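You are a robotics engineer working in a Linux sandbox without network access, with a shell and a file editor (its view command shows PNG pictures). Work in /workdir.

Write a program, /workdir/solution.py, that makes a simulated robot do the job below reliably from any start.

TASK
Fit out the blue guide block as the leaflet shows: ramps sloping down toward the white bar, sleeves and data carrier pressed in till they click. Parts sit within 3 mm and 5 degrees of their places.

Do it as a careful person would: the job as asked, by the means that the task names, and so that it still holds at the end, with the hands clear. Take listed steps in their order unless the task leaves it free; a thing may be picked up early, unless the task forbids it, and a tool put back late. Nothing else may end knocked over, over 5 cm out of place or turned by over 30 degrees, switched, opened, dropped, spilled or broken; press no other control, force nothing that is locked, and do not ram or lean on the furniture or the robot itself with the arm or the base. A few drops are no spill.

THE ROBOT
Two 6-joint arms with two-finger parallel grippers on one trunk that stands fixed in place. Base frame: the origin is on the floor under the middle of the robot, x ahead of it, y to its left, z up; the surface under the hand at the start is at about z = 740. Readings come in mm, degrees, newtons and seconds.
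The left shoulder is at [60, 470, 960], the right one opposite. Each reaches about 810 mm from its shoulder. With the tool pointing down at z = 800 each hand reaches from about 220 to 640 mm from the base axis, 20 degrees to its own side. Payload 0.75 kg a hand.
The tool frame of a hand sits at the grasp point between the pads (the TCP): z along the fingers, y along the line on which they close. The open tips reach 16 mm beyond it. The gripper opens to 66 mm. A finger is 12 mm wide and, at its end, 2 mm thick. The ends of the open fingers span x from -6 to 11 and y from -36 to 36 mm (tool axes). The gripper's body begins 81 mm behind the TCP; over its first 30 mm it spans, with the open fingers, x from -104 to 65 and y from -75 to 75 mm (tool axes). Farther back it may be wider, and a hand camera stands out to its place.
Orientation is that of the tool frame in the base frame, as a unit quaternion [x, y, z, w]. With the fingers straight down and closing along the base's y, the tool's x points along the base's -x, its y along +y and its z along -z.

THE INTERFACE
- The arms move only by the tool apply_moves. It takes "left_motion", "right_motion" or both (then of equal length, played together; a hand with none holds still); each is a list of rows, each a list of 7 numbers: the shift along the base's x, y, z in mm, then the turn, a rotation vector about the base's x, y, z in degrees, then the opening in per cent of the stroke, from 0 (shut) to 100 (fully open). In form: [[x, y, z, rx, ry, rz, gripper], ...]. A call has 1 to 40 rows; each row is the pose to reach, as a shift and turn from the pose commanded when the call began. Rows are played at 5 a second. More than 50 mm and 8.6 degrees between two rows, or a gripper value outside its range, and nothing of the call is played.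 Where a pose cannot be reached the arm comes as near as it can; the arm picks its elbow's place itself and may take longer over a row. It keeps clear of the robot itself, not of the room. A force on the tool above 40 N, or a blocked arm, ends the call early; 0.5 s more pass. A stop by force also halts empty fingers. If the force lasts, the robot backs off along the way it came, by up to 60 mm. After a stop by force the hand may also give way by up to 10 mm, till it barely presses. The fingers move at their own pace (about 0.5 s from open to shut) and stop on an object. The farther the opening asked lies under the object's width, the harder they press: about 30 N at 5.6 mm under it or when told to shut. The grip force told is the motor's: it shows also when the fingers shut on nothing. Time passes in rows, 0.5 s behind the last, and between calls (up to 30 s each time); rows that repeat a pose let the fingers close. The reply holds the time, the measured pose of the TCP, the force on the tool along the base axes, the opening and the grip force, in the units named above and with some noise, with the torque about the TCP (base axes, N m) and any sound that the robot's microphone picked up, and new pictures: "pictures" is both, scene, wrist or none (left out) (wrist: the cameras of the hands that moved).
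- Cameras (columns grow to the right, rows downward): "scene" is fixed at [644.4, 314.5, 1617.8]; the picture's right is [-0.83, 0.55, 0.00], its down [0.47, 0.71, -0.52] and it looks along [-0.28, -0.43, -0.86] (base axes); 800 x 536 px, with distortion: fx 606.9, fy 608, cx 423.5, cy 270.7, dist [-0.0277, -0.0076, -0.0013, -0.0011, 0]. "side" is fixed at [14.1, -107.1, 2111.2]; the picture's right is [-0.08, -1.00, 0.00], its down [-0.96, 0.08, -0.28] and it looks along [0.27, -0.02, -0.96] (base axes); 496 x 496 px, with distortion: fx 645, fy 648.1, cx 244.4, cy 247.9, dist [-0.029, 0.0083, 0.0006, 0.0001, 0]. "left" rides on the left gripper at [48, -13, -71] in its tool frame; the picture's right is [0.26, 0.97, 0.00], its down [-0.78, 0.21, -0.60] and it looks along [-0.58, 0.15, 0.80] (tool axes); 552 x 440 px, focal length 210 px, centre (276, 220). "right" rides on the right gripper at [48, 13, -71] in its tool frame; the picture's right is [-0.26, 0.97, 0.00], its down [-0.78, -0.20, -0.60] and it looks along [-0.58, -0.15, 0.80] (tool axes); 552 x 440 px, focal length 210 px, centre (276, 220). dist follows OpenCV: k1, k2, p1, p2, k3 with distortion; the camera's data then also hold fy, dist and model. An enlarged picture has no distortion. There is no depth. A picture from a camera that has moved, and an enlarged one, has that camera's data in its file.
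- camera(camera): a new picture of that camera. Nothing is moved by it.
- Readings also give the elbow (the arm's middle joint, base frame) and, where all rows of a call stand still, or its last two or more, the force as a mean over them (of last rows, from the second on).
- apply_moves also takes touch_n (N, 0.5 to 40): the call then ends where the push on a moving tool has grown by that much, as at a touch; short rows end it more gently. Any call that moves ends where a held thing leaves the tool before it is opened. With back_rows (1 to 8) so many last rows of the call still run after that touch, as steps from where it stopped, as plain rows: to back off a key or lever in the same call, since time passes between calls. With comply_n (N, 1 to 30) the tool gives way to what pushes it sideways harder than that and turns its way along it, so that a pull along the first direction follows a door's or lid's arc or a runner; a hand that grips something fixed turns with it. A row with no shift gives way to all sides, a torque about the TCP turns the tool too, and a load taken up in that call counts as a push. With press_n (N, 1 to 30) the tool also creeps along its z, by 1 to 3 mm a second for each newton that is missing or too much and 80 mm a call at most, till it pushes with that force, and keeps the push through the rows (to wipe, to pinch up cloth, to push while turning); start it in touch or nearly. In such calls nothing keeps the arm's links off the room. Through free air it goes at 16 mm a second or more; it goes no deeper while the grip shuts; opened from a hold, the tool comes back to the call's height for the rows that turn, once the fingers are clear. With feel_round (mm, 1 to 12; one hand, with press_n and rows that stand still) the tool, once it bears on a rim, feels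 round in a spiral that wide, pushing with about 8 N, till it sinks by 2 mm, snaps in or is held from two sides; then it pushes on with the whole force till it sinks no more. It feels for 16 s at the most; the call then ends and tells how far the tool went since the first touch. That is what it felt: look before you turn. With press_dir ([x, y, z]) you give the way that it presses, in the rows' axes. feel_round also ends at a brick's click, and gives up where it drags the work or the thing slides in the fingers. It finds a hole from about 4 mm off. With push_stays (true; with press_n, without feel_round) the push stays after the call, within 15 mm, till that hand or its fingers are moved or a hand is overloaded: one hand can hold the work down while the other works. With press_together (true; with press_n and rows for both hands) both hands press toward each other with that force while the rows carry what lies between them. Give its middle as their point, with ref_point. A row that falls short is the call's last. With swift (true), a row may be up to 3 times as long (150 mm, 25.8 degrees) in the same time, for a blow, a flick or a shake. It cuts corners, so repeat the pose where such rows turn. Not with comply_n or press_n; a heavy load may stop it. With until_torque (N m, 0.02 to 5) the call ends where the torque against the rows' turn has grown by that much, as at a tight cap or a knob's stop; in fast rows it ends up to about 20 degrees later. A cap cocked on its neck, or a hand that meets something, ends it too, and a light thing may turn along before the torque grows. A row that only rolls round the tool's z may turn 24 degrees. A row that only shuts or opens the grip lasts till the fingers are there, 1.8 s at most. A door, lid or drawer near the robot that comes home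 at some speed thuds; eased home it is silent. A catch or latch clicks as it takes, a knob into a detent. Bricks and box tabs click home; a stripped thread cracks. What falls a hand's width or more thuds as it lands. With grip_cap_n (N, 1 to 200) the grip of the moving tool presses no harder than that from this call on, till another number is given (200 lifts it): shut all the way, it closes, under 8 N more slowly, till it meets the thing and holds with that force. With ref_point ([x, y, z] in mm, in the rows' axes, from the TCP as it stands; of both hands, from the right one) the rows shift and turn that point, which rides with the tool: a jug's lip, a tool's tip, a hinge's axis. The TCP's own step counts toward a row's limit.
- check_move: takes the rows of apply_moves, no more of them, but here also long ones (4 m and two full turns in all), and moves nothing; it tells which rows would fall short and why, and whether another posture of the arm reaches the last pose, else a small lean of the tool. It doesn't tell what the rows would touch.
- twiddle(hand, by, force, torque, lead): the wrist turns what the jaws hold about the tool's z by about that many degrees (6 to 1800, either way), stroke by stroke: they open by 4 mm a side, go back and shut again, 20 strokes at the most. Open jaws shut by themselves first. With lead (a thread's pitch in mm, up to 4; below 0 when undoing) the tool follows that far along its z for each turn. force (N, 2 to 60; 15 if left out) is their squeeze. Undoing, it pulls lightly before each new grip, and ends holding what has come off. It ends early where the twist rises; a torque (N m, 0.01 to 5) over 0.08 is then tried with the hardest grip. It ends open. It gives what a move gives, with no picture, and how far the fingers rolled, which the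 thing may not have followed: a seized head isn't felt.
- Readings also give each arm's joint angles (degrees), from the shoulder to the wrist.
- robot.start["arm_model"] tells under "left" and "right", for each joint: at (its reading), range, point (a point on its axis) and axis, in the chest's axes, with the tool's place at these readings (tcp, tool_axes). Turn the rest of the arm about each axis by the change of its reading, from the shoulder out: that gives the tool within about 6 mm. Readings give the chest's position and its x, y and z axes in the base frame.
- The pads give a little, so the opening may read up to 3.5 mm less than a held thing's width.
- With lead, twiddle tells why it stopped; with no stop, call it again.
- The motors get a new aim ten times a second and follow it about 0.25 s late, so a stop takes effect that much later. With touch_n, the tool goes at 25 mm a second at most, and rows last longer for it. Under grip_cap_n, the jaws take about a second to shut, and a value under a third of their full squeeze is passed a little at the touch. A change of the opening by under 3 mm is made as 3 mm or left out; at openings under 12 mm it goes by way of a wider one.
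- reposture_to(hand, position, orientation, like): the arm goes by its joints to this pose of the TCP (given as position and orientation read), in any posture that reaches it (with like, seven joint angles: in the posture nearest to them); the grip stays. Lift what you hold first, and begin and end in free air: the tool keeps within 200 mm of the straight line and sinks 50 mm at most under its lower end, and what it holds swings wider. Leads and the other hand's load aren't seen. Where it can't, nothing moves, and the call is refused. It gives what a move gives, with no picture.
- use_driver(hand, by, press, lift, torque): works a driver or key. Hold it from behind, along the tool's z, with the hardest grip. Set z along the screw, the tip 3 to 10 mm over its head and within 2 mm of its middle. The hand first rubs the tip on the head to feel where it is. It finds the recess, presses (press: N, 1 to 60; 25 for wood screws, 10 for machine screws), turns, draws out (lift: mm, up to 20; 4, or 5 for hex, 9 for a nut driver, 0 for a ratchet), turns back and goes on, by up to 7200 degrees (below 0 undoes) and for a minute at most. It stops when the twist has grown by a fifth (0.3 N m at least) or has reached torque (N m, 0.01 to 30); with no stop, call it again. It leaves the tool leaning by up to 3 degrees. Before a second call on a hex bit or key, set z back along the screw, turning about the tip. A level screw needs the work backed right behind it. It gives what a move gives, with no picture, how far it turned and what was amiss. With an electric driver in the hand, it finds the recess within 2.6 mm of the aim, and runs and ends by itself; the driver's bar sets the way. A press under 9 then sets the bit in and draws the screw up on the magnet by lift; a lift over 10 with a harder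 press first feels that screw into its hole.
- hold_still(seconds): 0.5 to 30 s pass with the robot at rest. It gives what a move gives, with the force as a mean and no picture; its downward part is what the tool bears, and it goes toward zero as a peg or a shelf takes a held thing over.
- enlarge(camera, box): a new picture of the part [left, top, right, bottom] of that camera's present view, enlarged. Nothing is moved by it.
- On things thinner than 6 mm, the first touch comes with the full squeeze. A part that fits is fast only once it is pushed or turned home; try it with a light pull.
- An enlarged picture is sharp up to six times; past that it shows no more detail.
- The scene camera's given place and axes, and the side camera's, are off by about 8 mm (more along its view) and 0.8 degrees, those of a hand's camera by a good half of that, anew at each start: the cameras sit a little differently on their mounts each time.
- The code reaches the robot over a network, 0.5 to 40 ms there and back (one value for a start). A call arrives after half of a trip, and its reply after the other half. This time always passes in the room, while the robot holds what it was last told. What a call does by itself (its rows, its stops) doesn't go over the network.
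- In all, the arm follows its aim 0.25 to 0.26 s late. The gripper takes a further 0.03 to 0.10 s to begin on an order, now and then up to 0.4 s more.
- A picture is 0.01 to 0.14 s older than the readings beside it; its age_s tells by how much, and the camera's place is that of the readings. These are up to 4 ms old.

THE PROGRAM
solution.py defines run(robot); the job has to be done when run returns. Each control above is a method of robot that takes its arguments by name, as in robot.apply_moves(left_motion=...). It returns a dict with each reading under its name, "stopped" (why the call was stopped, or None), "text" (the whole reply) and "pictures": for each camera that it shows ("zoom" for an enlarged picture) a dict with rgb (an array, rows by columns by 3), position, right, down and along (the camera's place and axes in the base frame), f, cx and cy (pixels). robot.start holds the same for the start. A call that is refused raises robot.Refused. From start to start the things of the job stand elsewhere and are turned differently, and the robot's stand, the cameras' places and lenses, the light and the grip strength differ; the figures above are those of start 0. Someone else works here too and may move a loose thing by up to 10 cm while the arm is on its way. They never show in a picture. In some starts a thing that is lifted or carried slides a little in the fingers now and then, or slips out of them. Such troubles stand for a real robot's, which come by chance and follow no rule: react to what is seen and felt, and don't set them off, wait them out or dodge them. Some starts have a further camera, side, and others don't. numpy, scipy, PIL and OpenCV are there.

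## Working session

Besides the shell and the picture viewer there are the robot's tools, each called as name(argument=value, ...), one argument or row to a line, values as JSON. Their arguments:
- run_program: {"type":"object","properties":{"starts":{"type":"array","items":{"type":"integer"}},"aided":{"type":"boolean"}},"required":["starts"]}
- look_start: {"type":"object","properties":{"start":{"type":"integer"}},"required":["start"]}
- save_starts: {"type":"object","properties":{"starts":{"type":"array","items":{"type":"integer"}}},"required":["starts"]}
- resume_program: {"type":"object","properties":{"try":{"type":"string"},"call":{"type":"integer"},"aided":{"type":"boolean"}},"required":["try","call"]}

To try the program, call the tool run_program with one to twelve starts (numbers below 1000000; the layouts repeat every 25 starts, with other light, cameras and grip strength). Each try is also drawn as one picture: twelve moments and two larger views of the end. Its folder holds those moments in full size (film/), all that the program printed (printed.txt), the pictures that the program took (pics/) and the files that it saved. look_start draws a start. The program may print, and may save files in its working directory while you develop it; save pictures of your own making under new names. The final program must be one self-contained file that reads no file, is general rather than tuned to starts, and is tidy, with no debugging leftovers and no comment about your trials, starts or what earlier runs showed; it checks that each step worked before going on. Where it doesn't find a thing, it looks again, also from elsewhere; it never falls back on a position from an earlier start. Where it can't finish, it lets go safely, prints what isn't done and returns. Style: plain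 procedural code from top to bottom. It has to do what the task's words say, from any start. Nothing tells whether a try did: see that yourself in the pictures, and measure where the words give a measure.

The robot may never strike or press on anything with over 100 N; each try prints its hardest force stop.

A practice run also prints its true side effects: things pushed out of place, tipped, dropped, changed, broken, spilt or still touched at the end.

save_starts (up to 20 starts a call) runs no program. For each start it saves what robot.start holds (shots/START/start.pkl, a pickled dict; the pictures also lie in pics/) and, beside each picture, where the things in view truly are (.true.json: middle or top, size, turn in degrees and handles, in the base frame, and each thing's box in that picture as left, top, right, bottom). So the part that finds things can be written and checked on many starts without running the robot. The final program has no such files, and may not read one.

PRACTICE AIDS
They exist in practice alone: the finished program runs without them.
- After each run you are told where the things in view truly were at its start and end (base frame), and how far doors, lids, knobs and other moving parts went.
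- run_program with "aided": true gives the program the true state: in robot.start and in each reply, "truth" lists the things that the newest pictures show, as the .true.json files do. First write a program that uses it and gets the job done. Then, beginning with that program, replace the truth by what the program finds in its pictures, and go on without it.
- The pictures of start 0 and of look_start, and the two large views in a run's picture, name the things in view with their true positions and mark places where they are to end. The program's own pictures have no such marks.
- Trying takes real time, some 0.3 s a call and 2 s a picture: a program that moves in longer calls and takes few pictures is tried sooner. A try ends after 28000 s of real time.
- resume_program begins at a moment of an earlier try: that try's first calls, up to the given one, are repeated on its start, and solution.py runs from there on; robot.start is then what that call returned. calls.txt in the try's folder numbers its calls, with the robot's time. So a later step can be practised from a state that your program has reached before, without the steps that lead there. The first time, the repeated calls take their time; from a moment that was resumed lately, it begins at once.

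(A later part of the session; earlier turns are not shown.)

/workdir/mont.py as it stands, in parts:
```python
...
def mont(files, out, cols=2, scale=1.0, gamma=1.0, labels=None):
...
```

```bash
cd /workdir; cat > kin.py <<'E'
import numpy as np, pickle, time, cv2
from scipy.spatial.transform import Rotation as Rot
np.set_printoptions(precision=2,suppress=True,linewidth=200)
SIGN={'left':-1.0,'right':1.0}
UPPER=np.array([59.55,0,300.]); FORE=300.; HAND=199.7
def rx(a): c,s=np.cos(np.radians(a)),np.sin(np.radians(a)); return np.array([[1,0,0],[0,c,-s],[0,s,c]])
def ry(a): c,s=np.cos(np.radians(a)),np.sin(np.radians(a)); return np.array([[c,0,s],[0,1,0],[-s,0,c]])
def rz(a): c,s=np.cos(np.radians(a)),np.sin(np.radians(a)); return np.array([[c,-s,0],[s,c,0],[0,0,1]])
def pose(R,p):
    T=np.eye(4); T[:3,:3]=R; T[:3,3]=p; return T
def shoulder(h): return np.array([60,-470*SIGN[h],960.])
def chain(h,q):
    R1=rz(q[0]); R2=R1@ry(q[1]); R3=R2@ry(q[2]); R4=R3@rz(q[3]); R5=R4@ry(q[4]); R6=R5@rz(q[5])
    s=shoulder(h); e=s+R2@UPPER; w=e+R3[:,2]*FORE; t=w+R6[:,2]*HAND
    return pose(R6,t), np.array([s,s,e,w,w,w]), np.array([R1[:,2],R1[:,1],R2[:,1],R3[:,2],R4[:,1],R5[:,2]])
def fk(h,q): return chain(h,q)[0]
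def jac(h,q):
    T,pt,ax=chain(h,q); return np.vstack([np.cross(ax,T[:3,3]-pt).T*np.pi/180,ax.T])
def ik(h,T):
    w=T[:3,3]-HAND*T[:3,2]-shoulder(h); r=np.hypot(w[0],w[1]); d=np.linalg.norm(w); u=np.linalg.norm(UPPER)
    if d>=u+FORE: return None
    bend=np.arccos((d*d-u*u-FORE**2)/(2*u*FORE)); off=np.arctan2(UPPER[0],UPPER[2])
    q=np.degrees([np.arctan2(w[1],w[0]),np.arctan2(r,w[2])-np.arctan2(FORE*np.sin(bend),u+FORE*np.cos(bend))-off,bend+off])
    W=(rz(q[0])@ry(q[1]+q[2])).T@T[:3,:3]
    return np.r_[q,np.degrees([np.arctan2(W[1,2],W[0,2]),np.arccos(W[2,2]),np.arctan2(W[2,1],-W[2,0])])]
def rotvec(R): return Rot.from_matrix(R).as_rotvec(degrees=True)
def read_q(h,r):
    s=SIGN[h]; q=np.array(r[h+'_joint angles'])[[0,1,3,4,5,6]]*[s,1,1,s,1,s]
    T,pt,ax=chain(h,q); Jm=jac(h,q); Je=np.zeros((3,6)); Je[:,:2]=np.cross(ax[:2],pt[2]-pt[:2]).T*np.pi/180
    A=np.vstack([Jm[:3]/.06,Jm[3:]/.05,Je/.06,np.eye(6)/.035])
    b=np.r_[(r[h+'_position']-T[:3,3])/.06,rotvec(Rot.from_quat(r[h+'_orientation']).as_matrix()@T[:3,:3].T)/.05,(r[h+'_elbow']-pt[2])/.06,np.zeros(6)]
    return q+np.linalg.lstsq(A,b,rcond=None)[0]
def tool_R(az,tilt,roll=0): return rz(az)@ry(180-tilt)@rz(roll)
def radial(h,p,tilt,roll=0,daz=0):
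    d=np.array(p)-shoulder(h); return pose(tool_R(np.degrees(np.arctan2(d[1],d[0]))+daz,tilt,roll),p)
E
cat > exlib.py <<'E'
LOG=[]; QC={}; G={}
def rec(kind,args,r):
    d={k:v for k,v in r.items() if k not in('pictures',)}
    d['pictures']={c:{k:(v if k!='rgb' else cv2.imencode('.png',v)[1]) for k,v in p.items()} for c,p in r.get('pictures',{}).items()}
    LOG.append((kind,args,d)); return r
def dump(): pickle.dump(LOG,open('log.pkl','wb'))
def init(robot):
    rec('start',None,robot.start)
    for h in SIGN: QC[h]=read_q(h,robot.start); G[h]=100
def play(robot,h,qs,g=None,tag='',**kw):
    if g is not None: G[h]=g
    T0=fk(h,QC[h]); rows=[]
    for q in qs:
        T=fk(h,q); rows.append([float(x) for x in [*(T[:3,3]-T0[:3,3]),*rotvec(T[:3,:3]@T0[:3,:3].T),G[h]]])
    r=robot.apply_moves(**{h+'_motion':rows},**kw); QC[h]=np.array(qs[-1],float)
    rec('move',dict(h=h,qs=np.array(qs),g=G[h],kw=kw,tag=tag),r)
    if r['stopped']: print('STOP',len(LOG)-1,r['stopped'])
    return r
def goq(robot,h,q,hold=1,**kw):
    q0=QC[h]; n=int(max(1,np.ceil(np.abs((q-q0)/[3,3,4,5,5,6]).max()*1.4)))
    if n>38:
        play(robot,h,[q0+(q-q0)*(i+1)/n for i in range(n//2)]); return goq(robot,h,q,hold,**kw)
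    return play(robot,h,[q0+(q-q0)*(i+1)/n for i in range(n)]+[q]*hold,**kw)
def go(robot,h,p,tilt=0,roll=0,daz=0,**kw): return goq(robot,h,ik(h,radial(h,p,tilt,roll,daz)),**kw)
def zoom(robot,c,box): return rec('zoom',dict(c=c,box=box),robot.enlarge(camera=c,box=[float(b) for b in box]))
def cam(robot,c): return rec('cam',dict(c=c),robot.camera(camera=c))
def zoom_at(robot,pic,c,X,k):
    v=np.array([pic['right'],pic['down'],pic['along']])@(np.array(X)-pic['position']); u=v[:2]/v[2]*pic['f']+[pic['cx'],pic['cy']]
    H,W=pic['rgb'].shape[:2]; hw=np.array([W,H])/2/k; u=np.clip(u,hw,[W,H]-hw)
    return zoom(robot,c,[*(u-hw),*(u+hw)])
E
cat kin.py exlib.py - > solution.py <<'E'
def run(robot):
    init(robot)
    th=[t for t in robot.start['truth'] if t['name']=='guide block'][0]; B=pose(rz(th['yaw']),[*th['centre'][:2],825])
    if B[1,0]>0: B=B@pose(rz(180),[0,0,0])
    b=lambda x,y,z:(B@[x,y,z,1])[:3]
    go(robot,'left',[250,420,1050]); go(robot,'right',[250,-420,1050])
    for c in robot.start['pictures']:
        if c in SIGN: continue
        for X in [b(-110,0,0),b(110,0,0)]: zoom_at(robot,robot.start['pictures'][c],c,X,4.5 if c=='side' else 3.5)
    rng=np.random.default_rng(1)
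    for h in ('right','left'):
        s=SIGN[h]
        go(robot,h,b(110*s,-10,110),10)
        q0=QC[h].copy()
        if h=='right':
          for j,st in enumerate([.3,.4,.3,.6,.3,.6]):
            for k in [1,2,3,4,5,6,5,4,3,2,1,0,-1,-2,-3,-4,-5,-6,0]:
                q=q0.copy(); q[j]+=k*st; play(robot,h,[q],tag='step%d'%j,**(dict(pictures='wrist') if k in(6,-6) else {}))
        for i in range(26):
            while True:
                p=b(rng.uniform(0,190)*s,rng.uniform(-70,70),rng.uniform(60,150)); T=radial(h,p,rng.uniform(-5,35),rng.uniform(-120,120) if i%2 else rng.uniform(-40,40),rng.uniform(-50,50)); q=ik(h,T)
                if q is not None and q[1]<62 and q[2]>25 and q[4]>25 and abs(q[5])<160 and abs(q[3])<60: break
            goq(robot,h,q,pictures='wrist',tag='cal')
            if i%3==0:
                a=np.array([.4,.9,.6,1.2,.5,1.2])
                play(robot,h,[q+a*k*w for k in (2.0,1.6,1.3,1.0,.7) for w in (1,1,-1,-1)]+[q],tag='dither',pictures='wrist')
        go(robot,h,[250,-420*s,1050])
    dump()
E
cat > lg.py <<'E'
import pickle, cv2, numpy as np
def load(d):
    L=pickle.load(open(f'runs/{d}/log.pkl','rb'))
    for k,a,r in L:
        for p in r['pictures'].values():
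            if p['rgb'].ndim<3: p['rgb']=cv2.imdecode(p['rgb'],1)
    return L
E
```

```text
(no output)
```

run_program(
  starts=[0,3,10],
  aided=true,
)

```text
start 0: the program crashed; ended at 99 s after 123 calls; force stops 0; side effects: none; picture: runs/004_start0/film.png
truly, at the start (base frame, mm): guide block middle [405.0, -115.0, 782.0], turned -93.0 degrees; ramp shoe middle [424.0, 139.0, 759.0], turned 102.0 degrees; ramp shoe middle [491.0, 181.0, 759.0], turned -93.0 degrees; flat shoe middle [538.0, -98.0, 759.0], turned 3.0 degrees; flat shoe middle [348.0, 136.0, 759.0], turned 35.0 degrees; bolt sleeve middle [555.0, -237.0, 753.0], turned 68.0 degrees; bolt sleeve middle [534.0, -183.0, 753.0], turned 58.0 degrees; bolt sleeve middle [508.0, -536.0, 753.0], turned 171.0 degrees; bolt sleeve middle [428.0, -534.0, 753.0], turned 131.0 degrees; data carrier middle [570.0, -420.0, 751.0], turned 78.0 degrees
truly, at the end (base frame, mm): guide block middle [405.0, -115.0, 782.0], turned -93.0 degrees; ramp shoe middle [424.0, 139.0, 759.0], turned 102.0 degrees; ramp shoe middle [491.0, 181.0, 759.0], turned -93.0 degrees; flat shoe middle [538.0, -98.0, 759.0], turned 3.0 degrees; flat shoe middle [348.0, 136.0, 759.0], turned 35.0 degrees; bolt sleeve middle [555.0, -237.0, 753.0], turned 68.0 degrees; bolt sleeve middle [534.0, -183.0, 753.0], turned 58.0 degrees; bolt sleeve middle [508.0, -536.0, 753.0], turned 171.0 degrees; bolt sleeve middle [428.0, -534.0, 753.0], turned 131.0 degrees; data carrier middle [570.0, -420.0, 751.0], turned 78.0 degrees; leaflet middle [733.0, -206.0, 873.0], turned -96.0 degrees
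Traceback (most recent call last):
  File "solution.py", line 91, in run
    play(robot,h,[q+a*k*w for k in (2.0,1.6,1.3,1.0,.7) for w in (1,1,-1,-1)]+[q],tag='dither',pictures='wrist')
    ~~~~^^^^^^^^^^^^^^^^^^^^^^^^^^^^^^^^^^^^^^^^^^^^^^^^^^^^^^^^^^^^^^^^^^^^^^^^^^^^^^^^^^^^^^^^^^^^^^^^^^^^^^^^
  File "solution.py", line 50, in play
    r=robot.apply_moves(**{h+'_motion':rows},**kw); QC[h]=np.array(qs[-1],float)
Refused: row 3 steps farther than a row can; nothing moved

start 3: the program crashed; ended at 104 s after 123 calls; force stops 0; side effects: none; picture: runs/004_start3/film.png
truly, at the start (base frame, mm): guide block middle [440.0, -58.0, 782.0], turned -90.0 degrees; ramp shoe middle [495.0, 399.0, 759.0], turned -59.0 degrees; ramp shoe middle [541.0, 242.0, 759.0], turned -63.0 degrees; flat shoe middle [471.0, 227.0, 759.0], turned -157.0 degrees; flat shoe middle [531.0, 295.0, 759.0], turned -5.0 degrees; bolt sleeve middle [559.0, -127.0, 753.0], turned 15.0 degrees; bolt sleeve middle [447.0, -436.0, 753.0], turned 53.0 degrees; bolt sleeve middle [609.0, -255.0, 753.0], turned -152.0 degrees; bolt sleeve middle [369.0, -371.0, 753.0], turned 109.0 degrees; data carrier middle [309.0, -325.0, 751.0], turned 39.0 degrees
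truly, at the end (base frame, mm): guide block middle [440.0, -58.0, 782.0], turned -90.0 degrees; ramp shoe middle [495.0, 399.0, 759.0], turned -59.0 degrees; ramp shoe middle [541.0, 242.0, 759.0], turned -63.0 degrees; flat shoe middle [471.0, 227.0, 759.0], turned -157.0 degrees; flat shoe middle [531.0, 295.0, 759.0], turned -5.0 degrees; bolt sleeve middle [559.0, -127.0, 753.0], turned 15.0 degrees; bolt sleeve middle [609.0, -255.0, 753.0], turned -152.0 degrees; bolt sleeve middle [369.0, -371.0, 753.0], turned 109.0 degrees; data carrier middle [309.0, -325.0, 751.0], turned 39.0 degrees; leaflet middle [763.0, -151.0, 873.0], turned -83.0 degrees; blue hose plug middle [285.0, 655.0, 747.0], turned 90.0 degrees; green hose plug middle [330.0, 655.0, 747.0], turned 90.0 degrees; red hose plug middle [375.0, 655.0, 747.0], turned 90.0 degrees; yellow hose plug middle [420.0, 655.0, 747.0], turned 90.0 degrees
Traceback (most recent call last):
  File "solution.py", line 91, in run
    play(robot,h,[q+a*k*w for k in (2.0,1.6,1.3,1.0,.7) for w in (1,1,-1,-1)]+[q],tag='dither',pictures='wrist')
    ~~~~^^^^^^^^^^^^^^^^^^^^^^^^^^^^^^^^^^^^^^^^^^^^^^^^^^^^^^^^^^^^^^^^^^^^^^^^^^^^^^^^^^^^^^^^^^^^^^^^^^^^^^^^
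  File "solution.py", line 50, in play
    r=robot.apply_moves(**{h+'_motion':rows},**kw); QC[h]=np.array(qs[-1],float)
Refused: row 3 steps farther than a row can; nothing moved

start 10: the program crashed; ended at 101 s after 123 calls; force stops 0; side effects: none; picture: runs/004_start10/film.png
truly, at the start (base frame, mm): guide block middle [410.0, -73.0, 782.0], turned 113.0 degrees; ramp shoe middle [500.0, 265.0, 759.0], turned 70.0 degrees; ramp shoe middle [427.0, 208.0, 759.0], turned -78.0 degrees; flat shoe middle [642.0, 87.0, 759.0], turned -165.0 degrees; flat shoe middle [347.0, 228.0, 759.0], turned 159.0 degrees; bolt sleeve middle [287.0, -447.0, 753.0], turned 151.0 degrees; bolt sleeve middle [284.0, -322.0, 753.0], turned 39.0 degrees; bolt sleeve middle [448.0, -370.0, 761.0], turned 70.0 degrees; bolt sleeve middle [336.0, -355.0, 753.0], turned 28.0 degrees; data carrier middle [547.0, -421.0, 751.0], turned 166.0 degrees
truly, at the end (base frame, mm): guide block middle [410.0, -73.0, 782.0], turned 113.0 degrees; ramp shoe middle [500.0, 265.0, 759.0], turned 70.0 degrees; ramp shoe middle [427.0, 208.0, 759.0], turned -78.0 degrees; flat shoe middle [642.0, 87.0, 759.0], turned -165.0 degrees; flat shoe middle [347.0, 228.0, 759.0], turned 159.0 degrees; bolt sleeve middle [287.0, -447.0, 753.0], turned 151.0 degrees; bolt sleeve middle [284.0, -322.0, 753.0], turned 39.0 degrees; bolt sleeve middle [448.0, -370.0, 761.0], turned 70.0 degrees; bolt sleeve middle [336.0, -355.0, 753.0], turned 28.0 degrees; data carrier middle [547.0, -421.0, 751.0], turned 166.0 degrees; leaflet middle [715.0, -187.0, 873.0], turned -80.0 degrees; blue hose plug middle [235.0, 655.0, 747.0], turned 90.0 degrees; green hose plug middle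 [280.0, 655.0, 747.0], turned 90.0 degrees; red hose plug middle [325.0, 655.0, 747.0], turned 90.0 degrees; yellow hose plug middle [370.0, 655.0, 747.0], turned 90.0 degrees
Traceback (most recent call last):
  File "solution.py", line 91, in run
    play(robot,h,[q+a*k*w for k in (2.0,1.6,1.3,1.0,.7) for w in (1,1,-1,-1)]+[q],tag='dither',pictures='wrist')
    ~~~~^^^^^^^^^^^^^^^^^^^^^^^^^^^^^^^^^^^^^^^^^^^^^^^^^^^^^^^^^^^^^^^^^^^^^^^^^^^^^^^^^^^^^^^^^^^^^^^^^^^^^^^^
  File "solution.py", line 50, in play
    r=robot.apply_moves(**{h+'_motion':rows},**kw); QC[h]=np.array(qs[-1],float)
Refused: row 3 steps farther than a row can; nothing moved
```

```bash
cd /workdir; python3 - <<'E'
s=open('solution.py').read()
s=s.replace("for k in (2.0,1.6,1.3,1.0,.7) for w in (1,1,-1,-1)","for k in (1.6,1.4,1.2,1.0,.8) for w in (.5,1,1,-.5,-1,-1)")
s=s.replace("a=np.array([.4,.9,.6,1.2,.5,1.2])","a=np.array([.4,.9,-.6,1.2,.5,-1.2])")
s=s.replace("def run(robot):","def main(robot):").replace("    dump()\n","")
s+="def run(robot):\n    try: main(robot)\n    except Exception as e: print(repr(e))\n    dump()\n"
open('solution.py','w').write(s)
E
```

```text
(no output)
```

run_program(
  starts=[0,3,10],
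  aided=true,
)

```text
start 0: the program ran to its end; ended at 466 s after 197 calls; force stops 0; side effects: none; picture: runs/005_start0/film.png
truly, at the start (base frame, mm): guide block middle [405.0, -115.0, 782.0], turned -93.0 degrees; ramp shoe middle [424.0, 139.0, 759.0], turned 102.0 degrees; ramp shoe middle [491.0, 181.0, 759.0], turned -93.0 degrees; flat shoe middle [538.0, -98.0, 759.0], turned 3.0 degrees; flat shoe middle [348.0, 136.0, 759.0], turned 35.0 degrees; bolt sleeve middle [555.0, -237.0, 753.0], turned 68.0 degrees; bolt sleeve middle [534.0, -183.0, 753.0], turned 58.0 degrees; bolt sleeve middle [508.0, -536.0, 753.0], turned 171.0 degrees; bolt sleeve middle [428.0, -534.0, 753.0], turned 131.0 degrees; data carrier middle [570.0, -420.0, 751.0], turned 78.0 degrees
truly, at the end (base frame, mm): guide block middle [405.0, -115.0, 782.0], turned -93.0 degrees; ramp shoe middle [424.0, 139.0, 759.0], turned 102.0 degrees; ramp shoe middle [491.0, 181.0, 759.0], turned -93.0 degrees; flat shoe middle [538.0, -98.0, 759.0], turned 3.0 degrees; flat shoe middle [348.0, 136.0, 759.0], turned 35.0 degrees; bolt sleeve middle [555.0, -237.0, 753.0], turned 68.0 degrees; bolt sleeve middle [534.0, -183.0, 753.0], turned 58.0 degrees; bolt sleeve middle [508.0, -536.0, 753.0], turned 171.0 degrees; bolt sleeve middle [428.0, -534.0, 753.0], turned 131.0 degrees; data carrier middle [570.0, -420.0, 751.0], turned 78.0 degrees

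start 3: the program ran to its end; ended at 488 s after 196 calls; force stops 0; side effects: none; picture: runs/005_start3/film.png
truly, at the start (base frame, mm): guide block middle [440.0, -58.0, 782.0], turned -90.0 degrees; ramp shoe middle [495.0, 399.0, 759.0], turned -59.0 degrees; ramp shoe middle [541.0, 242.0, 759.0], turned -63.0 degrees; flat shoe middle [471.0, 227.0, 759.0], turned -157.0 degrees; flat shoe middle [531.0, 295.0, 759.0], turned -5.0 degrees; bolt sleeve middle [559.0, -127.0, 753.0], turned 15.0 degrees; bolt sleeve middle [447.0, -436.0, 753.0], turned 53.0 degrees; bolt sleeve middle [609.0, -255.0, 753.0], turned -152.0 degrees; bolt sleeve middle [369.0, -371.0, 753.0], turned 109.0 degrees; data carrier middle [309.0, -325.0, 751.0], turned 39.0 degrees
truly, at the end (base frame, mm): guide block middle [440.0, -58.0, 782.0], turned -90.0 degrees; ramp shoe middle [495.0, 399.0, 759.0], turned -59.0 degrees; ramp shoe middle [541.0, 242.0, 759.0], turned -63.0 degrees; flat shoe middle [471.0, 227.0, 759.0], turned -157.0 degrees; flat shoe middle [531.0, 295.0, 759.0], turned -5.0 degrees; bolt sleeve middle [559.0, -127.0, 753.0], turned 15.0 degrees; bolt sleeve middle [447.0, -436.0, 753.0], turned 53.0 degrees; bolt sleeve middle [609.0, -255.0, 753.0], turned -152.0 degrees; bolt sleeve middle [369.0, -371.0, 753.0], turned 109.0 degrees; data carrier middle [309.0, -325.0, 751.0], turned 39.0 degrees; blue hose plug middle [285.0, 655.0, 747.0], turned 90.0 degrees; green hose plug middle [330.0, 655.0, 747.0], turned 90.0 degrees; red hose plug middle [375.0, 655.0, 747.0], turned 90.0 degrees; yellow hose plug middle [420.0, 655.0, 747.0], turned 90.0 degrees

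start 10: the program ran to its end; ended at 469 s after 197 calls; force stops 0; side effects: none; picture: runs/005_start10/film.png
truly, at the start (base frame, mm): guide block middle [410.0, -73.0, 782.0], turned 113.0 degrees; ramp shoe middle [500.0, 265.0, 759.0], turned 70.0 degrees; ramp shoe middle [427.0, 208.0, 759.0], turned -78.0 degrees; flat shoe middle [642.0, 87.0, 759.0], turned -165.0 degrees; flat shoe middle [347.0, 228.0, 759.0], turned 159.0 degrees; bolt sleeve middle [287.0, -447.0, 753.0], turned 151.0 degrees; bolt sleeve middle [284.0, -322.0, 753.0], turned 39.0 degrees; bolt sleeve middle [448.0, -370.0, 761.0], turned 70.0 degrees; bolt sleeve middle [336.0, -355.0, 753.0], turned 28.0 degrees; data carrier middle [547.0, -421.0, 751.0], turned 166.0 degrees
truly, at the end (base frame, mm): guide block middle [410.0, -73.0, 782.0], turned 113.0 degrees; ramp shoe middle [500.0, 265.0, 759.0], turned 70.0 degrees; ramp shoe middle [427.0, 208.0, 759.0], turned -78.0 degrees; flat shoe middle [642.0, 87.0, 759.0], turned -165.0 degrees; flat shoe middle [347.0, 228.0, 759.0], turned 159.0 degrees; bolt sleeve middle [287.0, -447.0, 753.0], turned 151.0 degrees; bolt sleeve middle [284.0, -322.0, 753.0], turned 39.0 degrees; bolt sleeve middle [448.0, -370.0, 761.0], turned 70.0 degrees; bolt sleeve middle [336.0, -355.0, 753.0], turned 28.0 degrees; data carrier middle [547.0, -421.0, 751.0], turned 166.0 degrees; blue hose plug middle [235.0, 655.0, 747.0], turned 90.0 degrees; green hose plug middle [280.0, 655.0, 747.0], turned 90.0 degrees; red hose plug middle [325.0, 655.0, 747.0], turned 90.0 degrees; yellow hose plug middle [370.0, 655.0, 747.0], turned 90.0 degrees
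```

```bash
cd /workdir; cat runs/005_start*/printed.txt | head; cat > t3.py <<'E'
from kin import *; from lg import load
try:
    import matplotlib; print('mpl')
except Exception as e: print(e)
for st in (0,3,10):
    L=load(f'005_start{st}')
    prev=None; D={}
    for k,a,r in L:
        if k=='move' and a['tag'].startswith('step'):
            j=int(a['tag'][4]); D.setdefault(j,[]).append((a['qs'][-1][j],read_q('right',r)[j]))
    print('start',st)
    for j,v in D.items():
        v=np.array(v); print(j,' '.join('%5.2f'%x for x in v[:,1]-v[:,0]))
    for h in ('right','left'):
        E=[];Dd=[]
        for k,a,r in L:
            if k=='move' and a['h']==h and a['tag']=='cal': E.append((read_q(h,r)-a['qs'][-1],np.sign(a['qs'][-1]-a['qs'][0])))
            if k=='move' and a['h']==h and a['tag']=='dither': Dd.append(read_q(h,r)-a['qs'][-1])
        E=np.array(E); Dd=np.array(Dd)
        up=np.array([[E[E[:,1,j]>0,0,j].mean(),E[E[:,1,j]>0,0,j].std(),E[E[:,1,j]<0,0,j].mean(),E[E[:,1,j]<0,0,j].std()] for j in range(6)]).T
        print(h,'up',up[0],up[1],'\n    dn',up[2],up[3],'\n   dith',Dd.mean(0),Dd.std(0))
E
python3 t3.py
```

```text
No module named 'matplotlib'
start 0
0 -0.50 -0.53 -0.34 -0.40 -0.28 -0.55 -0.23  0.01 -0.11 -0.34 -0.31 -0.19 -0.11 -0.07 -0.02  0.02 -0.27 -0.01 -0.20
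1 -0.93 -1.13 -1.07 -1.06 -1.07 -1.03 -0.61 -0.19  0.21  0.61  0.90  1.15  1.20  0.94  1.34  1.03  0.92  1.14 -0.83
2  0.43  0.33  0.33  0.14  0.29  0.05  0.29  0.58  0.74  0.97  0.97  1.02  1.01  1.07  0.78  1.00  1.05  1.07 -0.01
3  0.65  0.48  0.47  0.33  0.35  0.17  0.83  0.82  1.15  0.85  1.03  0.85  1.08  0.95  0.67  1.12  1.13  0.98  0.40
4 -0.01 -0.14 -0.29 -0.43 -0.08 -0.38 -0.07  0.21  0.07  0.35  0.15  0.43  0.27  0.17  0.35  0.30  0.07  0.37 -0.30
5 -1.33 -1.30 -1.27 -0.77 -0.97 -0.57 -0.18  0.23 -0.16 -0.09  0.13 -0.27 -0.55 -0.39 -0.67 -0.36 -0.68 -0.47 -0.77
right up [-0.34 -0.61 -0.22  0.71  0.08 -0.38] [0.3  0.37 0.51 0.56 0.57 0.69] 
    dn [-0.17  1.2   0.77  0.29  0.84 -0.6 ] [0.35 0.45 0.54 0.6  0.95 0.71] 
   dith [-0.33  0.2   0.33  0.06  0.37 -0.06] [0.38 0.33 0.5  0.82 0.82 0.88]
left up [ 0.1   0.44 -1.24 -1.29  1.15  0.37] [0.25 1.67 1.31 0.85 1.95 1.48] 
    dn [ 0.49  1.8  -1.38 -0.11  2.7   0.36] [0.19 0.59 2.93 1.07 2.03 0.72] 
   dith [ 0.2   1.24 -1.19 -1.19  1.49  0.61] [0.13 1.29 2.32 0.42 2.05 0.44]
start 3
0 -0.55 -0.47 -0.57 -0.58 -0.51 -0.59 -0.29 -0.14 -0.19 -0.34 -0.29 -0.25 -0.13 -0.13 -0.27 -0.29 -0.26 -0.21 -0.53
1 -0.75 -0.89 -0.80 -0.98 -1.00 -1.02 -0.60 -0.19  0.20  0.61  0.96  1.35  1.54  1.80  1.37  1.47  1.54  1.51 -0.72
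2  0.36  0.12  0.23  0.17  0.34  0.47  0.80  1.10  1.22  1.24  1.30  1.18  1.11  1.36  1.11  0.93  1.17  1.37  0.77
3  0.60  0.88  0.62  0.57  0.58  0.97  1.15  1.04  1.38  1.26  1.18  1.08  1.06  0.95  1.06  0.98  0.93  0.96  0.52
4 -0.14 -0.30 -0.15 -0.44 -0.33 -0.48 -0.02  0.28  0.28  0.28  0.07  0.20  0.08  0.11  0.13  0.41  0.42  0.52 -0.53
5 -1.26 -1.07 -0.95 -0.97 -1.17 -1.07 -0.47 -0.36 -0.86 -0.66 -0.26 -0.45 -0.30 -0.58 -0.37 -0.81 -0.60 -0.39 -1.20
right up [-0.42 -0.66 -0.14  0.64 -0.23 -0.64] [0.25 0.38 0.62 0.72 0.6  0.81] 
    dn [-0.2   1.58  1.06  0.73  0.81 -0.34] [0.25 0.49 0.73 0.84 0.97 0.58] 
   dith [-0.44  0.59  0.56  0.62  0.3  -0.31] [0.29 0.34 0.59 1.01 0.7  1.09]
left up [ 0.03 -1.26 -0.87 -1.08  0.13  0.47] [0.33 0.92 1.24 1.16 1.7  1.37] 
    dn [ 0.56  1.82  1.53 -0.18  1.64  0.4 ] [0.2  0.82 2.07 0.97 1.73 0.71] 
   dith [ 0.11  0.11  1.01 -0.63  0.17  0.44] [0.27 0.92 1.79 0.83 1.9  0.77]
start 10
0 -0.48 -0.45 -0.57 -0.41 -0.37 -0.37 -0.07 -0.07 -0.15 -0.15 -0.20 -0.16 -0.13 -0.15 -0.23 -0.03 -0.15 -0.24 -0.33
1 -0.63 -0.57 -0.43 -0.80 -0.76 -0.66 -0.26  0.14  0.55  0.95  1.34  1.57  1.61  1.37  1.66  1.40  1.69  1.22 -0.65
2  0.55  0.30  0.25  0.26  0.41  0.15  0.48  0.77  0.82  1.03  1.26  0.82  0.91  0.64  0.90  0.72  0.94  1.03  0.05
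3  0.50  0.49  0.72  0.62  0.46  0.45  0.72  0.82  0.93  1.03  1.02  0.93  0.95  1.07  0.95  0.82  1.00  1.14  0.45
4 -0.46 -0.65 -0.04 -0.26 -0.31 -0.48 -0.17 -0.03 -0.39 -0.02 -0.26  0.06 -0.09 -0.00 -0.23  0.06 -0.19  0.13 -0.73
5 -0.60 -1.07 -0.46 -0.67 -0.78 -1.07 -0.49 -0.07 -0.17 -0.38  0.03 -0.21 -0.34 -0.27 -0.49 -0.28 -0.57 -0.36 -0.99
right up [-0.35 -0.41  0.01  0.6  -0.15 -0.58] [0.3  0.28 0.57 0.8  0.69 0.89] 
    dn [-0.22  1.56  0.91  0.56  0.5  -0.44] [0.22 0.39 0.54 0.92 0.84 0.6 ] 
   dith [-0.39  0.57  0.44  0.38  0.14 -0.19] [0.34 0.17 0.38 1.2  0.45 1.16]
left up [ 0.08 -0.59 -0.36 -1.3   0.54  0.67] [0.4  0.76 0.87 1.07 1.32 1.07] 
    dn [ 0.49  1.27  0.99 -0.4   0.91  0.41] [0.22 0.72 1.36 1.1  1.48 0.97] 
   dith [ 0.23  0.29  0.26 -1.24  0.74  1.03] [0.35 0.57 1.06 1.55 1.09 1.56]
```

```bash
cd /workdir; cat > t3.py <<'E'
from kin import *; from lg import load
L=load('005_start0')
n=0
for k,a,r in L:
    if k=='move' and a['tag'] in('step0','step4'):
        q=read_q('right',r); print(a['tag'],q-a['qs'][-1],q, np.array(r['right_position'])-fk('right',q)[:3,3], r['clock'])
for k,a,r in L:
    if k=='move' and a['h']=='left' and a['tag'] in('cal',):
        q=read_q('left',r); T=fk('left',a['qs'][-1]); Tr=fk('left',q)
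        print(a['qs'][-1].round(0),q-a['qs'][-1],Tr[:3,3]-T[:3,3],rotvec(T[:3,:3].T@Tr[:3,:3]))
E
python3 t3.py
```

```text
step0 [-0.5  -0.55  0.7   0.84  0.18 -0.81] [ 36.53   7.31 105.87   0.84  57.15  -0.81] [ 0.08 -0.01 -0.03] 15.9
step0 [-0.53 -0.56  0.73  0.81  0.12 -0.63] [ 36.8    7.31 105.89   0.81  57.09  -0.63] [-0.03  0.03 -0.  ] 16.6
step0 [-0.34 -0.58  0.75  0.64  0.04 -0.56] [ 37.29   7.28 105.91   0.64  57.01  -0.56] [ 0.15  0.03 -0.12] 17.3
step0 [-0.4  -0.59  0.75  0.65 -0.14 -0.46] [ 37.53   7.28 105.92   0.65  56.83  -0.46] [ 0.07  0.11 -0.1 ] 18.0
step0 [-0.28 -0.52  0.66  0.52 -0.02 -0.39] [ 37.95   7.35 105.83   0.52  56.95  -0.39] [-0.06  0.    0.09] 18.8
step0 [-0.55 -0.51  0.7   0.81 -0.04 -0.78] [ 37.98   7.35 105.86   0.81  56.93  -0.78] [-0.06 -0.02  0.07] 19.5
step0 [-0.23 -0.51  0.7   0.87 -0.06 -0.93] [ 38.     7.36 105.87   0.87  56.91  -0.93] [-0.04 -0.01  0.04] 20.2
step0 [ 0.01 -0.51  0.69  0.74 -0.06 -0.68] [ 37.94   7.36 105.85   0.74  56.91  -0.68] [-0.04  0.    0.05] 20.9
step0 [-0.11 -0.57  0.78  0.65 -0.14 -0.68] [ 37.52   7.3  105.95   0.65  56.83  -0.68] [ 0.05  0.09 -0.11] 21.7
step0 [-0.34 -0.51  0.67  0.88 -0.04 -0.79] [ 36.99   7.36 105.84   0.88  56.93  -0.79] [-0.03 -0.03  0.07] 22.4
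step0 [-0.31 -0.55  0.75  1.02 -0.14 -1.11] [ 36.71   7.32 105.92   1.02  56.83  -1.11] [-0.    0.05 -0.06] 23.1
step0 [-0.19 -0.54  0.71  0.88 -0.12 -0.89] [ 36.53   7.32 105.87   0.88  56.85  -0.89] [ 0.04  0.   -0.03] 23.8
step0 [-0.11 -0.44  0.63  0.81 -0.07 -0.7 ] [ 36.31   7.42 105.8    0.81  56.9   -0.7 ] [-0.06  0.01  0.02] 24.5
step0 [-0.07 -0.5   0.66  0.84 -0.11 -0.82] [ 36.06   7.37 105.82   0.84  56.86  -0.82] [-0.02  0.08 -0.06] 25.2
step0 [-0.02 -0.51  0.71  0.69 -0.21 -0.69] [ 35.81   7.36 105.87   0.69  56.76  -0.69] [ 0.01  0.02 -0.02] 26.0
step0 [ 0.02 -0.5   0.72  0.57 -0.21 -0.67] [ 35.55   7.36 105.89   0.57  56.76  -0.67] [ 0.06 -0.05 -0.03] 26.7
step0 [-0.27 -0.5   0.73  0.88 -0.19 -0.83] [ 34.95   7.37 105.89   0.88  56.78  -0.83] [ 0.02  0.01 -0.02] 27.4
step0 [-0.01 -0.49  0.7   0.64 -0.02 -0.48] [ 34.92   7.37 105.87   0.64  56.95  -0.48] [ 0.03  0.05 -0.03] 28.1
step0 [-0.2  -0.53  0.73  0.53 -0.   -0.28] [ 36.53   7.33 105.9    0.53  56.97  -0.28] [ 0.02  0.   -0.03] 28.9
step4 [-0.31 -0.41  0.42  0.7  -0.01 -0.79] [ 36.42   7.45 105.58   0.7   57.27  -0.79] [-0.04  0.1  -0.02] 71.1
step4 [-0.32 -0.4   0.43  0.75 -0.14 -0.81] [ 36.41   7.47 105.59   0.75  57.43  -0.81] [ 0.02  0.12 -0.07] 71.8
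step4 [-0.32 -0.4   0.46  0.81 -0.29 -0.8 ] [ 36.41   7.46 105.63   0.81  57.58  -0.8 ] [-0.02  0.1  -0.05] 72.6
step4 [-0.33 -0.4   0.46  0.84 -0.43 -0.81] [ 36.4    7.47 105.63   0.84  57.74  -0.81] [ 0.02  0.11 -0.09] 73.3
step4 [-0.34 -0.39  0.49  0.83 -0.08 -0.81] [ 36.39   7.48 105.66   0.83  58.4   -0.81] [ 0.03  0.11 -0.14] 74.0
step4 [-0.35 -0.39  0.51  0.82 -0.38 -0.81] [ 36.38   7.48 105.67   0.82  58.39  -0.81] [ 0.04  0.11 -0.15] 74.7
step4 [-0.34 -0.39  0.51  0.83 -0.07 -0.81] [ 36.39   7.48 105.68   0.83  58.4   -0.81] [ 0.02  0.1  -0.14] 75.5
step4 [-0.33 -0.38  0.51  0.73  0.21 -0.8 ] [ 36.4    7.48 105.68   0.73  58.38  -0.8 ] [ 0.05  0.14 -0.17] 76.2
step4 [-0.34 -0.4   0.47  0.75  0.07 -0.8 ] [ 36.39   7.47 105.63   0.75  57.94  -0.8 ] [ 0.    0.09 -0.08] 76.9
step4 [-0.34 -0.4   0.48  0.75  0.35 -0.8 ] [ 36.39   7.47 105.64   0.75  57.92  -0.8 ] [ 0.01  0.1  -0.1 ] 77.6
step4 [-0.32 -0.38  0.51  0.76  0.15 -0.8 ] [ 36.41   7.48 105.67   0.76  57.42  -0.8 ] [ 0.04  0.15 -0.14] 78.3
step4 [-0.32 -0.38  0.5   0.77  0.43 -0.8 ] [ 36.41   7.49 105.66   0.77  57.4   -0.8 ] [ 0.07  0.16 -0.16] 79.0
step4 [-0.32 -0.4   0.51  0.74  0.27 -0.81] [ 36.41   7.47 105.67   0.74  56.94  -0.81] [-0.01  0.11 -0.1 ] 79.8
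step4 [-0.32 -0.39  0.51  0.74  0.17 -0.81] [ 36.41   7.47 105.68   0.74  56.55  -0.81] [ 0.    0.11 -0.11] 80.5
step4 [-0.31 -0.39  0.52  0.74  0.35 -0.8 ] [ 36.42   7.48 105.68   0.74  56.42  -0.8 ] [ 0.03  0.1  -0.13] 81.2
step4 [-0.3  -0.39  0.53  0.75  0.3  -0.8 ] [ 36.42   7.48 105.69   0.75  56.07  -0.8 ] [ 0.03  0.09 -0.11] 81.9
step4 [-0.3  -0.38  0.53  0.77  0.07 -0.82] [ 36.42   7.48 105.7    0.77  55.54  -0.82] [ 0.04  0.15 -0.15] 82.6
step4 [-0.3  -0.38  0.53  0.77  0.37 -0.82] [ 36.42   7.48 105.7    0.77  55.54  -0.82] [ 0.04  0.15 -0.15] 83.3
step4 [-0.33 -0.39  0.54  0.63 -0.3  -0.83] [ 36.4    7.48 105.7    0.63  56.67  -0.83] [ 0.03  0.11 -0.12] 84.1
[-54.  52.  41.  -6.  73.  62.] [ 0.27  1.28 -3.18 -0.84  3.87  0.25] [-2.16  2.44  2.64] [ 2.1   0.19 -0.02]
[-48.  28.  87. -20.  38. -79.] [-0.47  1.03  0.52  1.32 -0.38 -0.94] [ -3.41   1.54 -13.64] [-1.39 -0.79  0.18]
[-53.  19.  85.   6.  57.   7.] [ 0.84  1.78 -0.7  -2.05  1.6   1.69] [ -0.25   3.05 -13.62] [ 1.9   2.51 -0.12]
[-47.  44.  45.  -3.  85.  94.] [ 0.11  2.74 -5.92 -0.55  5.5  -0.13] [-1.15  0.04  3.79] [ 2.28 -0.7  -0.09]
[-38.  33.  68. -26.  64.  99.] [ 0.24  3.39 -3.46  0.37  4.44 -0.79] [ -1.1    1.66 -15.76] [ 4.28 -0.31 -0.82]
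[-56.  46.  42. -17.  79.  79.] [ 0.45  1.85 -4.16 -0.54  4.48 -0.48] [0.31 3.54 2.81] [ 2.2  -0.11 -0.32]
[-51.  53.  36. -26.  74.  44.] [ 0.32  1.38 -3.25 -0.95  3.27 -0.15] [-1.82  1.3   3.43] [1.76 0.32 0.15]
[-51.  20. 103. -25.  28. 100.] [ 0.58  1.91 -2.23  0.34  4.49 -0.29] [-1.41  1.98 -9.89] [ 3.98 -0.41 -0.42]
[-53.  55.  35. -23.  71.  46.] [ 0.6   0.77 -1.92 -0.98  2.66  0.01] [0.26 3.94 2.19] [ 1.6   0.3  -0.36]
[-48.  46.  50.   0.  84.  32.] [ 0.35  2.38 -1.5  -1.67  2.09  0.66] [ -4.61   1.39 -14.94] [3.02 1.58 0.16]
[-58.  41.  66.  24.  57. -35.] [ 0.46  1.39  0.42 -1.29 -0.08  1.55] [ -1.45   4.53 -18.09] [0.13 2.21 1.03]
[-44.  45.  50. -17.  65. -61.] [-0.23 -1.2   1.72  0.24 -0.73 -0.24] [-3.44  1.22  2.59] [ 0.05 -0.26 -0.07]
[-49.  41.  47.  -0.  95. -15.] [ 0.63  2.17 -0.68 -1.08  0.87  0.09] [  0.85   2.13 -16.5 ] [ 0.47  2.56 -0.45]
[-58.  25.  88.  10.  35.  19.] [ 0.7   1.87 -1.35 -3.4   2.09  3.36] [ -0.04   1.78 -13.99] [2.52 1.94 0.04]
[-58.  19.  88.  10.  46. -47.] [ 0.28  1.25  0.26 -0.79 -0.29  1.  ] [  0.08   0.94 -13.17] [-0.46  1.31  0.38]
[-61.  53.  32.   1.  79. -10.] [ 0.57 -0.81  0.84 -0.95  0.25  0.45] [1.13 3.95 3.37] [ 0.73  0.42 -0.27]
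[-51.  52.  42. -14.  58.  29.] [ 0.3   1.05 -0.79 -1.05  1.57  0.84] [-2.07  2.09 -8.42] [ 1.49  1.16 -0.02]
[-59.  16.  92.  13.  46.  75.] [ 0.55  2.11 -2.54 -2.25  3.77  1.98] [ 0.48  1.07 -8.86] [ 3.69 -0.53 -0.08]
[-57.  42.  59.  31.  63. -42.] [ 0.09 -1.18  1.33 -1.21 -0.52  1.41] [-4.    1.22  2.69] [1.05 0.45 0.85]
[-49.  36.  70. -20.  44.  12.] [ 0.35  1.81 -0.01 -1.71  0.85  1.29] [ -2.87   1.96 -19.27] [ 1.11  2.22 -0.67]
[-53.  41.  57.   5.  78. -13.] [ 0.55 -0.89  0.77 -1.22  0.06  0.67] [-0.82  2.99  4.07] [ 1.12  0.24 -0.13]
[-55.  43.  45.   0.  88. -47.] [ 0.2  -1.17  1.3  -0.3  -0.63  0.34] [-0.3   2.12  4.47] [ 0.56 -0.14  0.12]
[-53.  30.  76.   1.  51. -17.] [ 0.09  1.45 -0.   -1.12  0.46  0.94] [ -3.28   0.82 -15.04] [0.25 2.07 0.16]
[-46.  30.  79. -24.  46. 132.] [-0.2   1.58 -2.65  1.82  4.08 -1.93] [-2.6   0.83 -5.45] [ 3.07 -1.3  -0.25]
[-50.  44.  50.  -2.  89. -44.] [ 0.37 -1.17  1.27 -0.75 -0.42  0.55] [-0.9   2.44  4.65] [0.79 0.29 0.16]
[-51.  51.  35. -23.  71. 136.] [ 0.14  3.72 -8.4   1.29  6.6  -2.57] [1.83 2.84 2.66] [ 2.14 -0.96 -0.66]
```

```bash
cd /workdir; cat > vis0.py <<'E'
from kin import *
def cam_pose(p):
    R=np.array([p['right'],p['down'],p['along']]).T; u,_,v=np.linalg.svd(R); return pose(u@v,p['position'])
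def inv(T): return pose(T[:3,:3].T,-T[:3,:3].T@T[:3,3])
def apply(T,X): return X@T[:3,:3].T+T[:3,3]
def pix(p,C): return C[...,:2]/np.maximum(C[...,2:],1e-3)*p['f']+[p['cx']-.5,p['cy']-.5]
def poly(V,step):
    P=[];D=[]
    for a,b in zip(V,np.roll(V,-1,0)):
        L=np.linalg.norm(b-a); n=max(2,int(L/step)); t=(np.arange(n)+.5)/n
        t=(t*(L-3)+1.5)/L
        P.append(a+np.outer(t,b-a)); D.append(np.tile((b-a)/L,(n,1)))
    return np.vstack(P),np.vstack(D)
def rect(cx,cy,a,b,z=0): return np.array([[cx-a,cy-b,z],[cx+a,cy-b,z],[cx+a,cy+b,z],[cx-a,cy+b,z]],float)
def circle(cx,cy,r,z,n):
    t=np.arange(n)*2*np.pi/n; return np.c_[cx+r*np.cos(t),cy+r*np.sin(t),0*t+z],np.c_[-np.sin(t),np.cos(t),0*t]
def block_model():
    parts=[(poly(rect(0,0,190,83),4),0),(poly(rect(-176,0,7,50),3),1),(poly(np.array([[-124.6,-66,0],[-104.6,-73,0],[-104.6,-59,0.]]),3),1)]
    for x in(-1,1):
        for y in(-1,1):
            parts+=[(poly(rect(78*x,32*y,24.2,9.3,-.5),2.5),2),(circle(160*x,68*y,8.2,-.5,24),2)]
    parts.append((circle(0,0,15,-.5,36),2))
    return np.vstack([p[0][0] for p in parts]),np.vstack([p[0][1] for p in parts]),np.concatenate([[p[1]]*len(p[0][0]) for p in parts])
BP,BD,BK=block_model()
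def sample(img,U):
    U=U.astype(np.float32); return cv2.remap(img,U[...,0],U[...,1],cv2.INTER_LINEAR,borderMode=cv2.BORDER_REPLICATE)
def edges(p,img,T,rng):
    C=apply(T,BP); U=pix(p,C); t=pix(p,C+.1*BD@T[:3,:3].T)-U; t/=np.linalg.norm(t,axis=1,keepdims=True)+1e-12
    N=np.c_[-t[:,1],t[:,0]]   # outward
    H,W=img.shape[:2]; eye=inv(T)[:3,3]; out=np.cross(BD,[0,0,1]); facing=((eye-BP)*out).sum(1)>0
    ok=(C[:,2]>20)&(U[:,0]>3)&(U[:,0]<W-4)&(U[:,1]>3)&(U[:,1]<H-4)&~((BK==0)&facing)
    s=np.arange(-rng-2,rng+2.01,.5)
    S=sum(sample(img,U[:,None]+N[:,None]*s[:,None]+k*t[:,None]) for k in(-1,0,1))/3
    lum=np.log(S.sum(-1)+15); blue=(S[...,2]-S[...,0])/(S[...,2]+S[...,0]+10)
    d=lambda a:a[:,4:]-a[:,:-4]
    bi,bo=blue[:,:-4],blue[:,4:]
    fin=S.max(-1)<np.percentile(img[...,2],90)*.42; fin&=blue<.3
    resp=np.where(BK[:,None]==0,-d(blue)*(bi>.3)*~fin[:,4:],np.where(BK[:,None]==1,d(blue)*(bo>.3)*~fin[:,:-4],d(lum)*(bo>.3)*(bi>.3)*1.5))
    return C,U,N,ok,s[2:-2],resp,facing
def fit(p,T,ranges=(14,10,6,4,3,2,2)):
    img=cv2.GaussianBlur(p['rgb'].astype(np.float32),(0,0),.7)
    for rng in ranges:
        C,U,N,ok,s,resp,facing=edges(p,img,T,rng)
        k=np.argmax(resp*np.exp(-.3*(s/rng)**2),1).clip(1,len(s)-2); i=np.arange(len(k)); a,b,c=resp[i,k-1],resp[i,k],resp[i,k+1]
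        d=s[k]+.5*np.clip(.5*(a-c)/np.minimum(a-2*b+c,-1e-6),-1,1); ok&=b>.12
        g=np.c_[N*p['f']/C[:,2:],-(N*C[:,:2]).sum(1)*p['f']/C[:,2]**2]
        A=np.c_[g,np.cross(C,g)*np.pi/180][ok]; d=d[ok]; x=np.zeros(6); w0=np.where(BK[ok]==2,.3,1)
        for it in range(8):
            r=d-A@x; w=w0/(1+(r/max(.3,rng/2*.75**it))**2)
            Hm=(A.T*w)@A+np.diag([.01]*3+[.05]*3); x=np.linalg.solve(Hm,(A.T*w)@d)
        T=pose(Rot.from_rotvec(x[3:],degrees=True).as_matrix(),x[:3])@T
    return T,np.sum(abs(r)<.7),ok.sum(),Hm,(U[ok],N[ok],r,np.where(ok)[0],facing[ok])
def search(p,T0):
    img=cv2.GaussianBlur(p['rgb'].astype(np.float32),(0,0),1.5); best=[]
    for a in(-5,0,5):
        for b in(-5,0,5):
            T,n,m,Hm,_=fit(p,pose(rx(a)@ry(b),[0,0,0])@T0,(14,12,10,8,6,4,3,2)); best.append((n,T))
    return fit(p,max(best,key=lambda t:t[0])[1],(3,2,2))
def draw(p,T,k=1):
    im=cv2.resize((255*(p['rgb']/255.)**.7).astype(np.uint8),None,fx=k,fy=k,interpolation=cv2.INTER_CUBIC); C=apply(T,BP)
    for u in (pix(p,C[C[:,2]>10])+.5)*k-.5:
        if abs(u).max()<5000: cv2.circle(im,(int(u[0]*8),int(u[1]*8)),6,(255,0,0),-1,cv2.LINE_AA,3)
    return im
E
cat > t4.py <<'E'
from vis0 import *; from lg import load; from mont import mont
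out={}
for st in (0,3,10):
    L=load(f'005_start{st}'); th=[t for t in L[0][2]['truth'] if t['name']=='guide block'][0]; B=pose(rz(th['yaw']),[*th['centre'][:2],825])
    ims=[];D=[]
    for k,a,r in L:
        if k=='move' and r['pictures']:
            h=a['h']; p=r['pictures'][h]; Tc=cam_pose(p)
            T,n,m,Hm,_=search(p,inv(Tc)@B); Tt=B@inv(T); q=read_q(h,r)
            D.append(dict(h=h,tag=a['tag'],q=q,qs=a['qs'],Tc=Tc,Tt=Tt,H=Hm,n=n,m=m))
            if a['tag']=='cal': ims.append(draw(p,T))
            if st==0 and (a['tag'][:4]=='step' or len(D)%4==0): print(h,a['tag'],q.round(0),n,m,Tt[:3,3]-Tc[:3,3],rotvec(Tt[:3,:3]@Tc[:3,:3].T))
    out[st]=D
    if st==0: mont(ims[:6]+ims[-6:],'my/a.png',4,.8)
pickle.dump(out,open('my/cal.pkl','wb'))
E
time python3 t4.py
```

```text
right step0 [ 38.   7. 106.   1.  57.  -1.] 237 362 [-14.06  -5.08   3.59] [ 2.54 -2.69  1.5 ]
right step0 [ 35.   7. 106.   1.  57.  -0.] 310 436 [-14.02  -4.6    4.01] [ 2.38 -2.68  1.42]
right step1 [ 37.   9. 106.   1.  57.  -0.] 287 402 [-14.42  -4.32   3.42] [ 2.36 -2.85  1.42]
right step1 [ 37.   7. 106.   0.  57.  -0.] 304 445 [-13.99  -4.62   4.01] [ 2.39 -2.64  1.47]
right step2 [ 37.   7. 107.   1.  57.  -0.] 273 418 [-12.87  -6.05   2.33] [ 2.66 -2.7   1.67]
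right step2 [ 37.   7. 104.   1.  57.  -0.] 299 446 [-13.84  -4.79   3.9 ] [ 2.39 -2.61  1.46]
right step3 [ 36.   7. 105.   4.  57.  -1.] 308 460 [-12.61  -5.61   3.66] [ 2.53 -2.62  1.41]
right step3 [ 36.   7. 106.  -3.  57.  -1.] 287 388 [-15.95  -4.35   2.36] [ 2.26 -3.01  1.61]
right step4 [ 36.   7. 106.   1.  58.  -1.] 299 422 [-13.22  -4.92   3.59] [ 2.55 -2.54  1.5 ]
right step4 [ 36.   7. 106.   1.  56.  -1.] 305 442 [-14.    -4.62   3.74] [ 2.36 -2.63  1.41]
right step5 [ 37.   8. 106.   0.  57.   3.] 314 448 [-13.71  -4.26   4.15] [ 2.39 -2.51  1.45]
right step5 [ 36.   8. 106.   1.  57.  -4.] 293 410 [-13.78  -4.98   3.76] [ 2.43 -2.71  1.44]
right cal [ 43.  18.  90.   6.  71. -54.] 293 488 [-5.1  -7.29  4.68] [ 3.31 -1.72  1.34]
right cal [45. 30. 72. -1. 80. -1.] 305 458 [-12.76  -4.33   4.59] [ 2.97 -1.96  1.79]
right cal [ 49.   1. 115.  -3.  36.  35.] 328 528 [-14.32  -1.32   5.07] [ 1.68 -2.21  0.94]
right cal [ 31.   8. 103.  -2.  72.   1.] 218 337 [-16.1   -1.46   3.08] [ 2.61 -2.87  1.65]
right cal [ 37.  10. 105.   1.  70. -12.] 290 416 [-9.66 -3.95  5.21] [ 2.97 -1.67  1.41]
right cal [ 29.   7. 113.  -0.  64. -84.] 239 387 [-5.61 -6.57  4.38] [ 3.12 -2.38  1.33]
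right cal [ 47.  18.  95.   2.  60. -24.] 280 473 [-8.41 -6.67  4.8 ] [ 2.89 -1.65  1.38]
right cal [ 41.  13. 107. -25.  44.  64.] 162 204 [-15.91   3.19   4.5 ] [ 1.16 -0.9   1.71]
left cal [-54.  54.  38.  -7.  77.  62.] 269 473 [-5.51  4.01  0.97] [-3.52  0.74  1.59]
left cal [-47.  47.  39.  -3.  91.  94.] 307 533 [-6.72  2.82  1.72] [-3.67 -0.35  1.16]
left cal [-51.  54.  32. -27.  78.  44.] 239 396 [-5.83  3.17  4.28] [-3.23  0.97  1.91]
left cal [-48.  48.  49.  -1.  86.  33.] 285 493 [-5.42  1.43  0.93] [-3.33  0.49  1.6 ]
left cal [-48.  43.  46.  -1.  96. -15.] 222 382 [-12.8    0.24   0.64] [-3.48 -1.05  1.05]
left cal [-60.  52.  33.   0.  80.  -9.] 244 430 [-9.6   1.11  3.29] [-3.15  0.84  1.02]
left cal [-57.  41.  60.  29.  62. -40.] 139 214 [-9.68  1.3  -0.48] [-3.49  0.49  0.66]
left cal [-55.  42.  46.  -0.  88. -47.] 273 513 [-7.39  0.91  3.89] [-3.28  0.62  0.94]
left cal [-49.  43.  52.  -3.  89. -44.] 180 327 [-8.65  1.46  3.49] [-3.72 -0.11  1.41]
real	2m5.208s
user	2m4.864s
sys	0m0.456s
```

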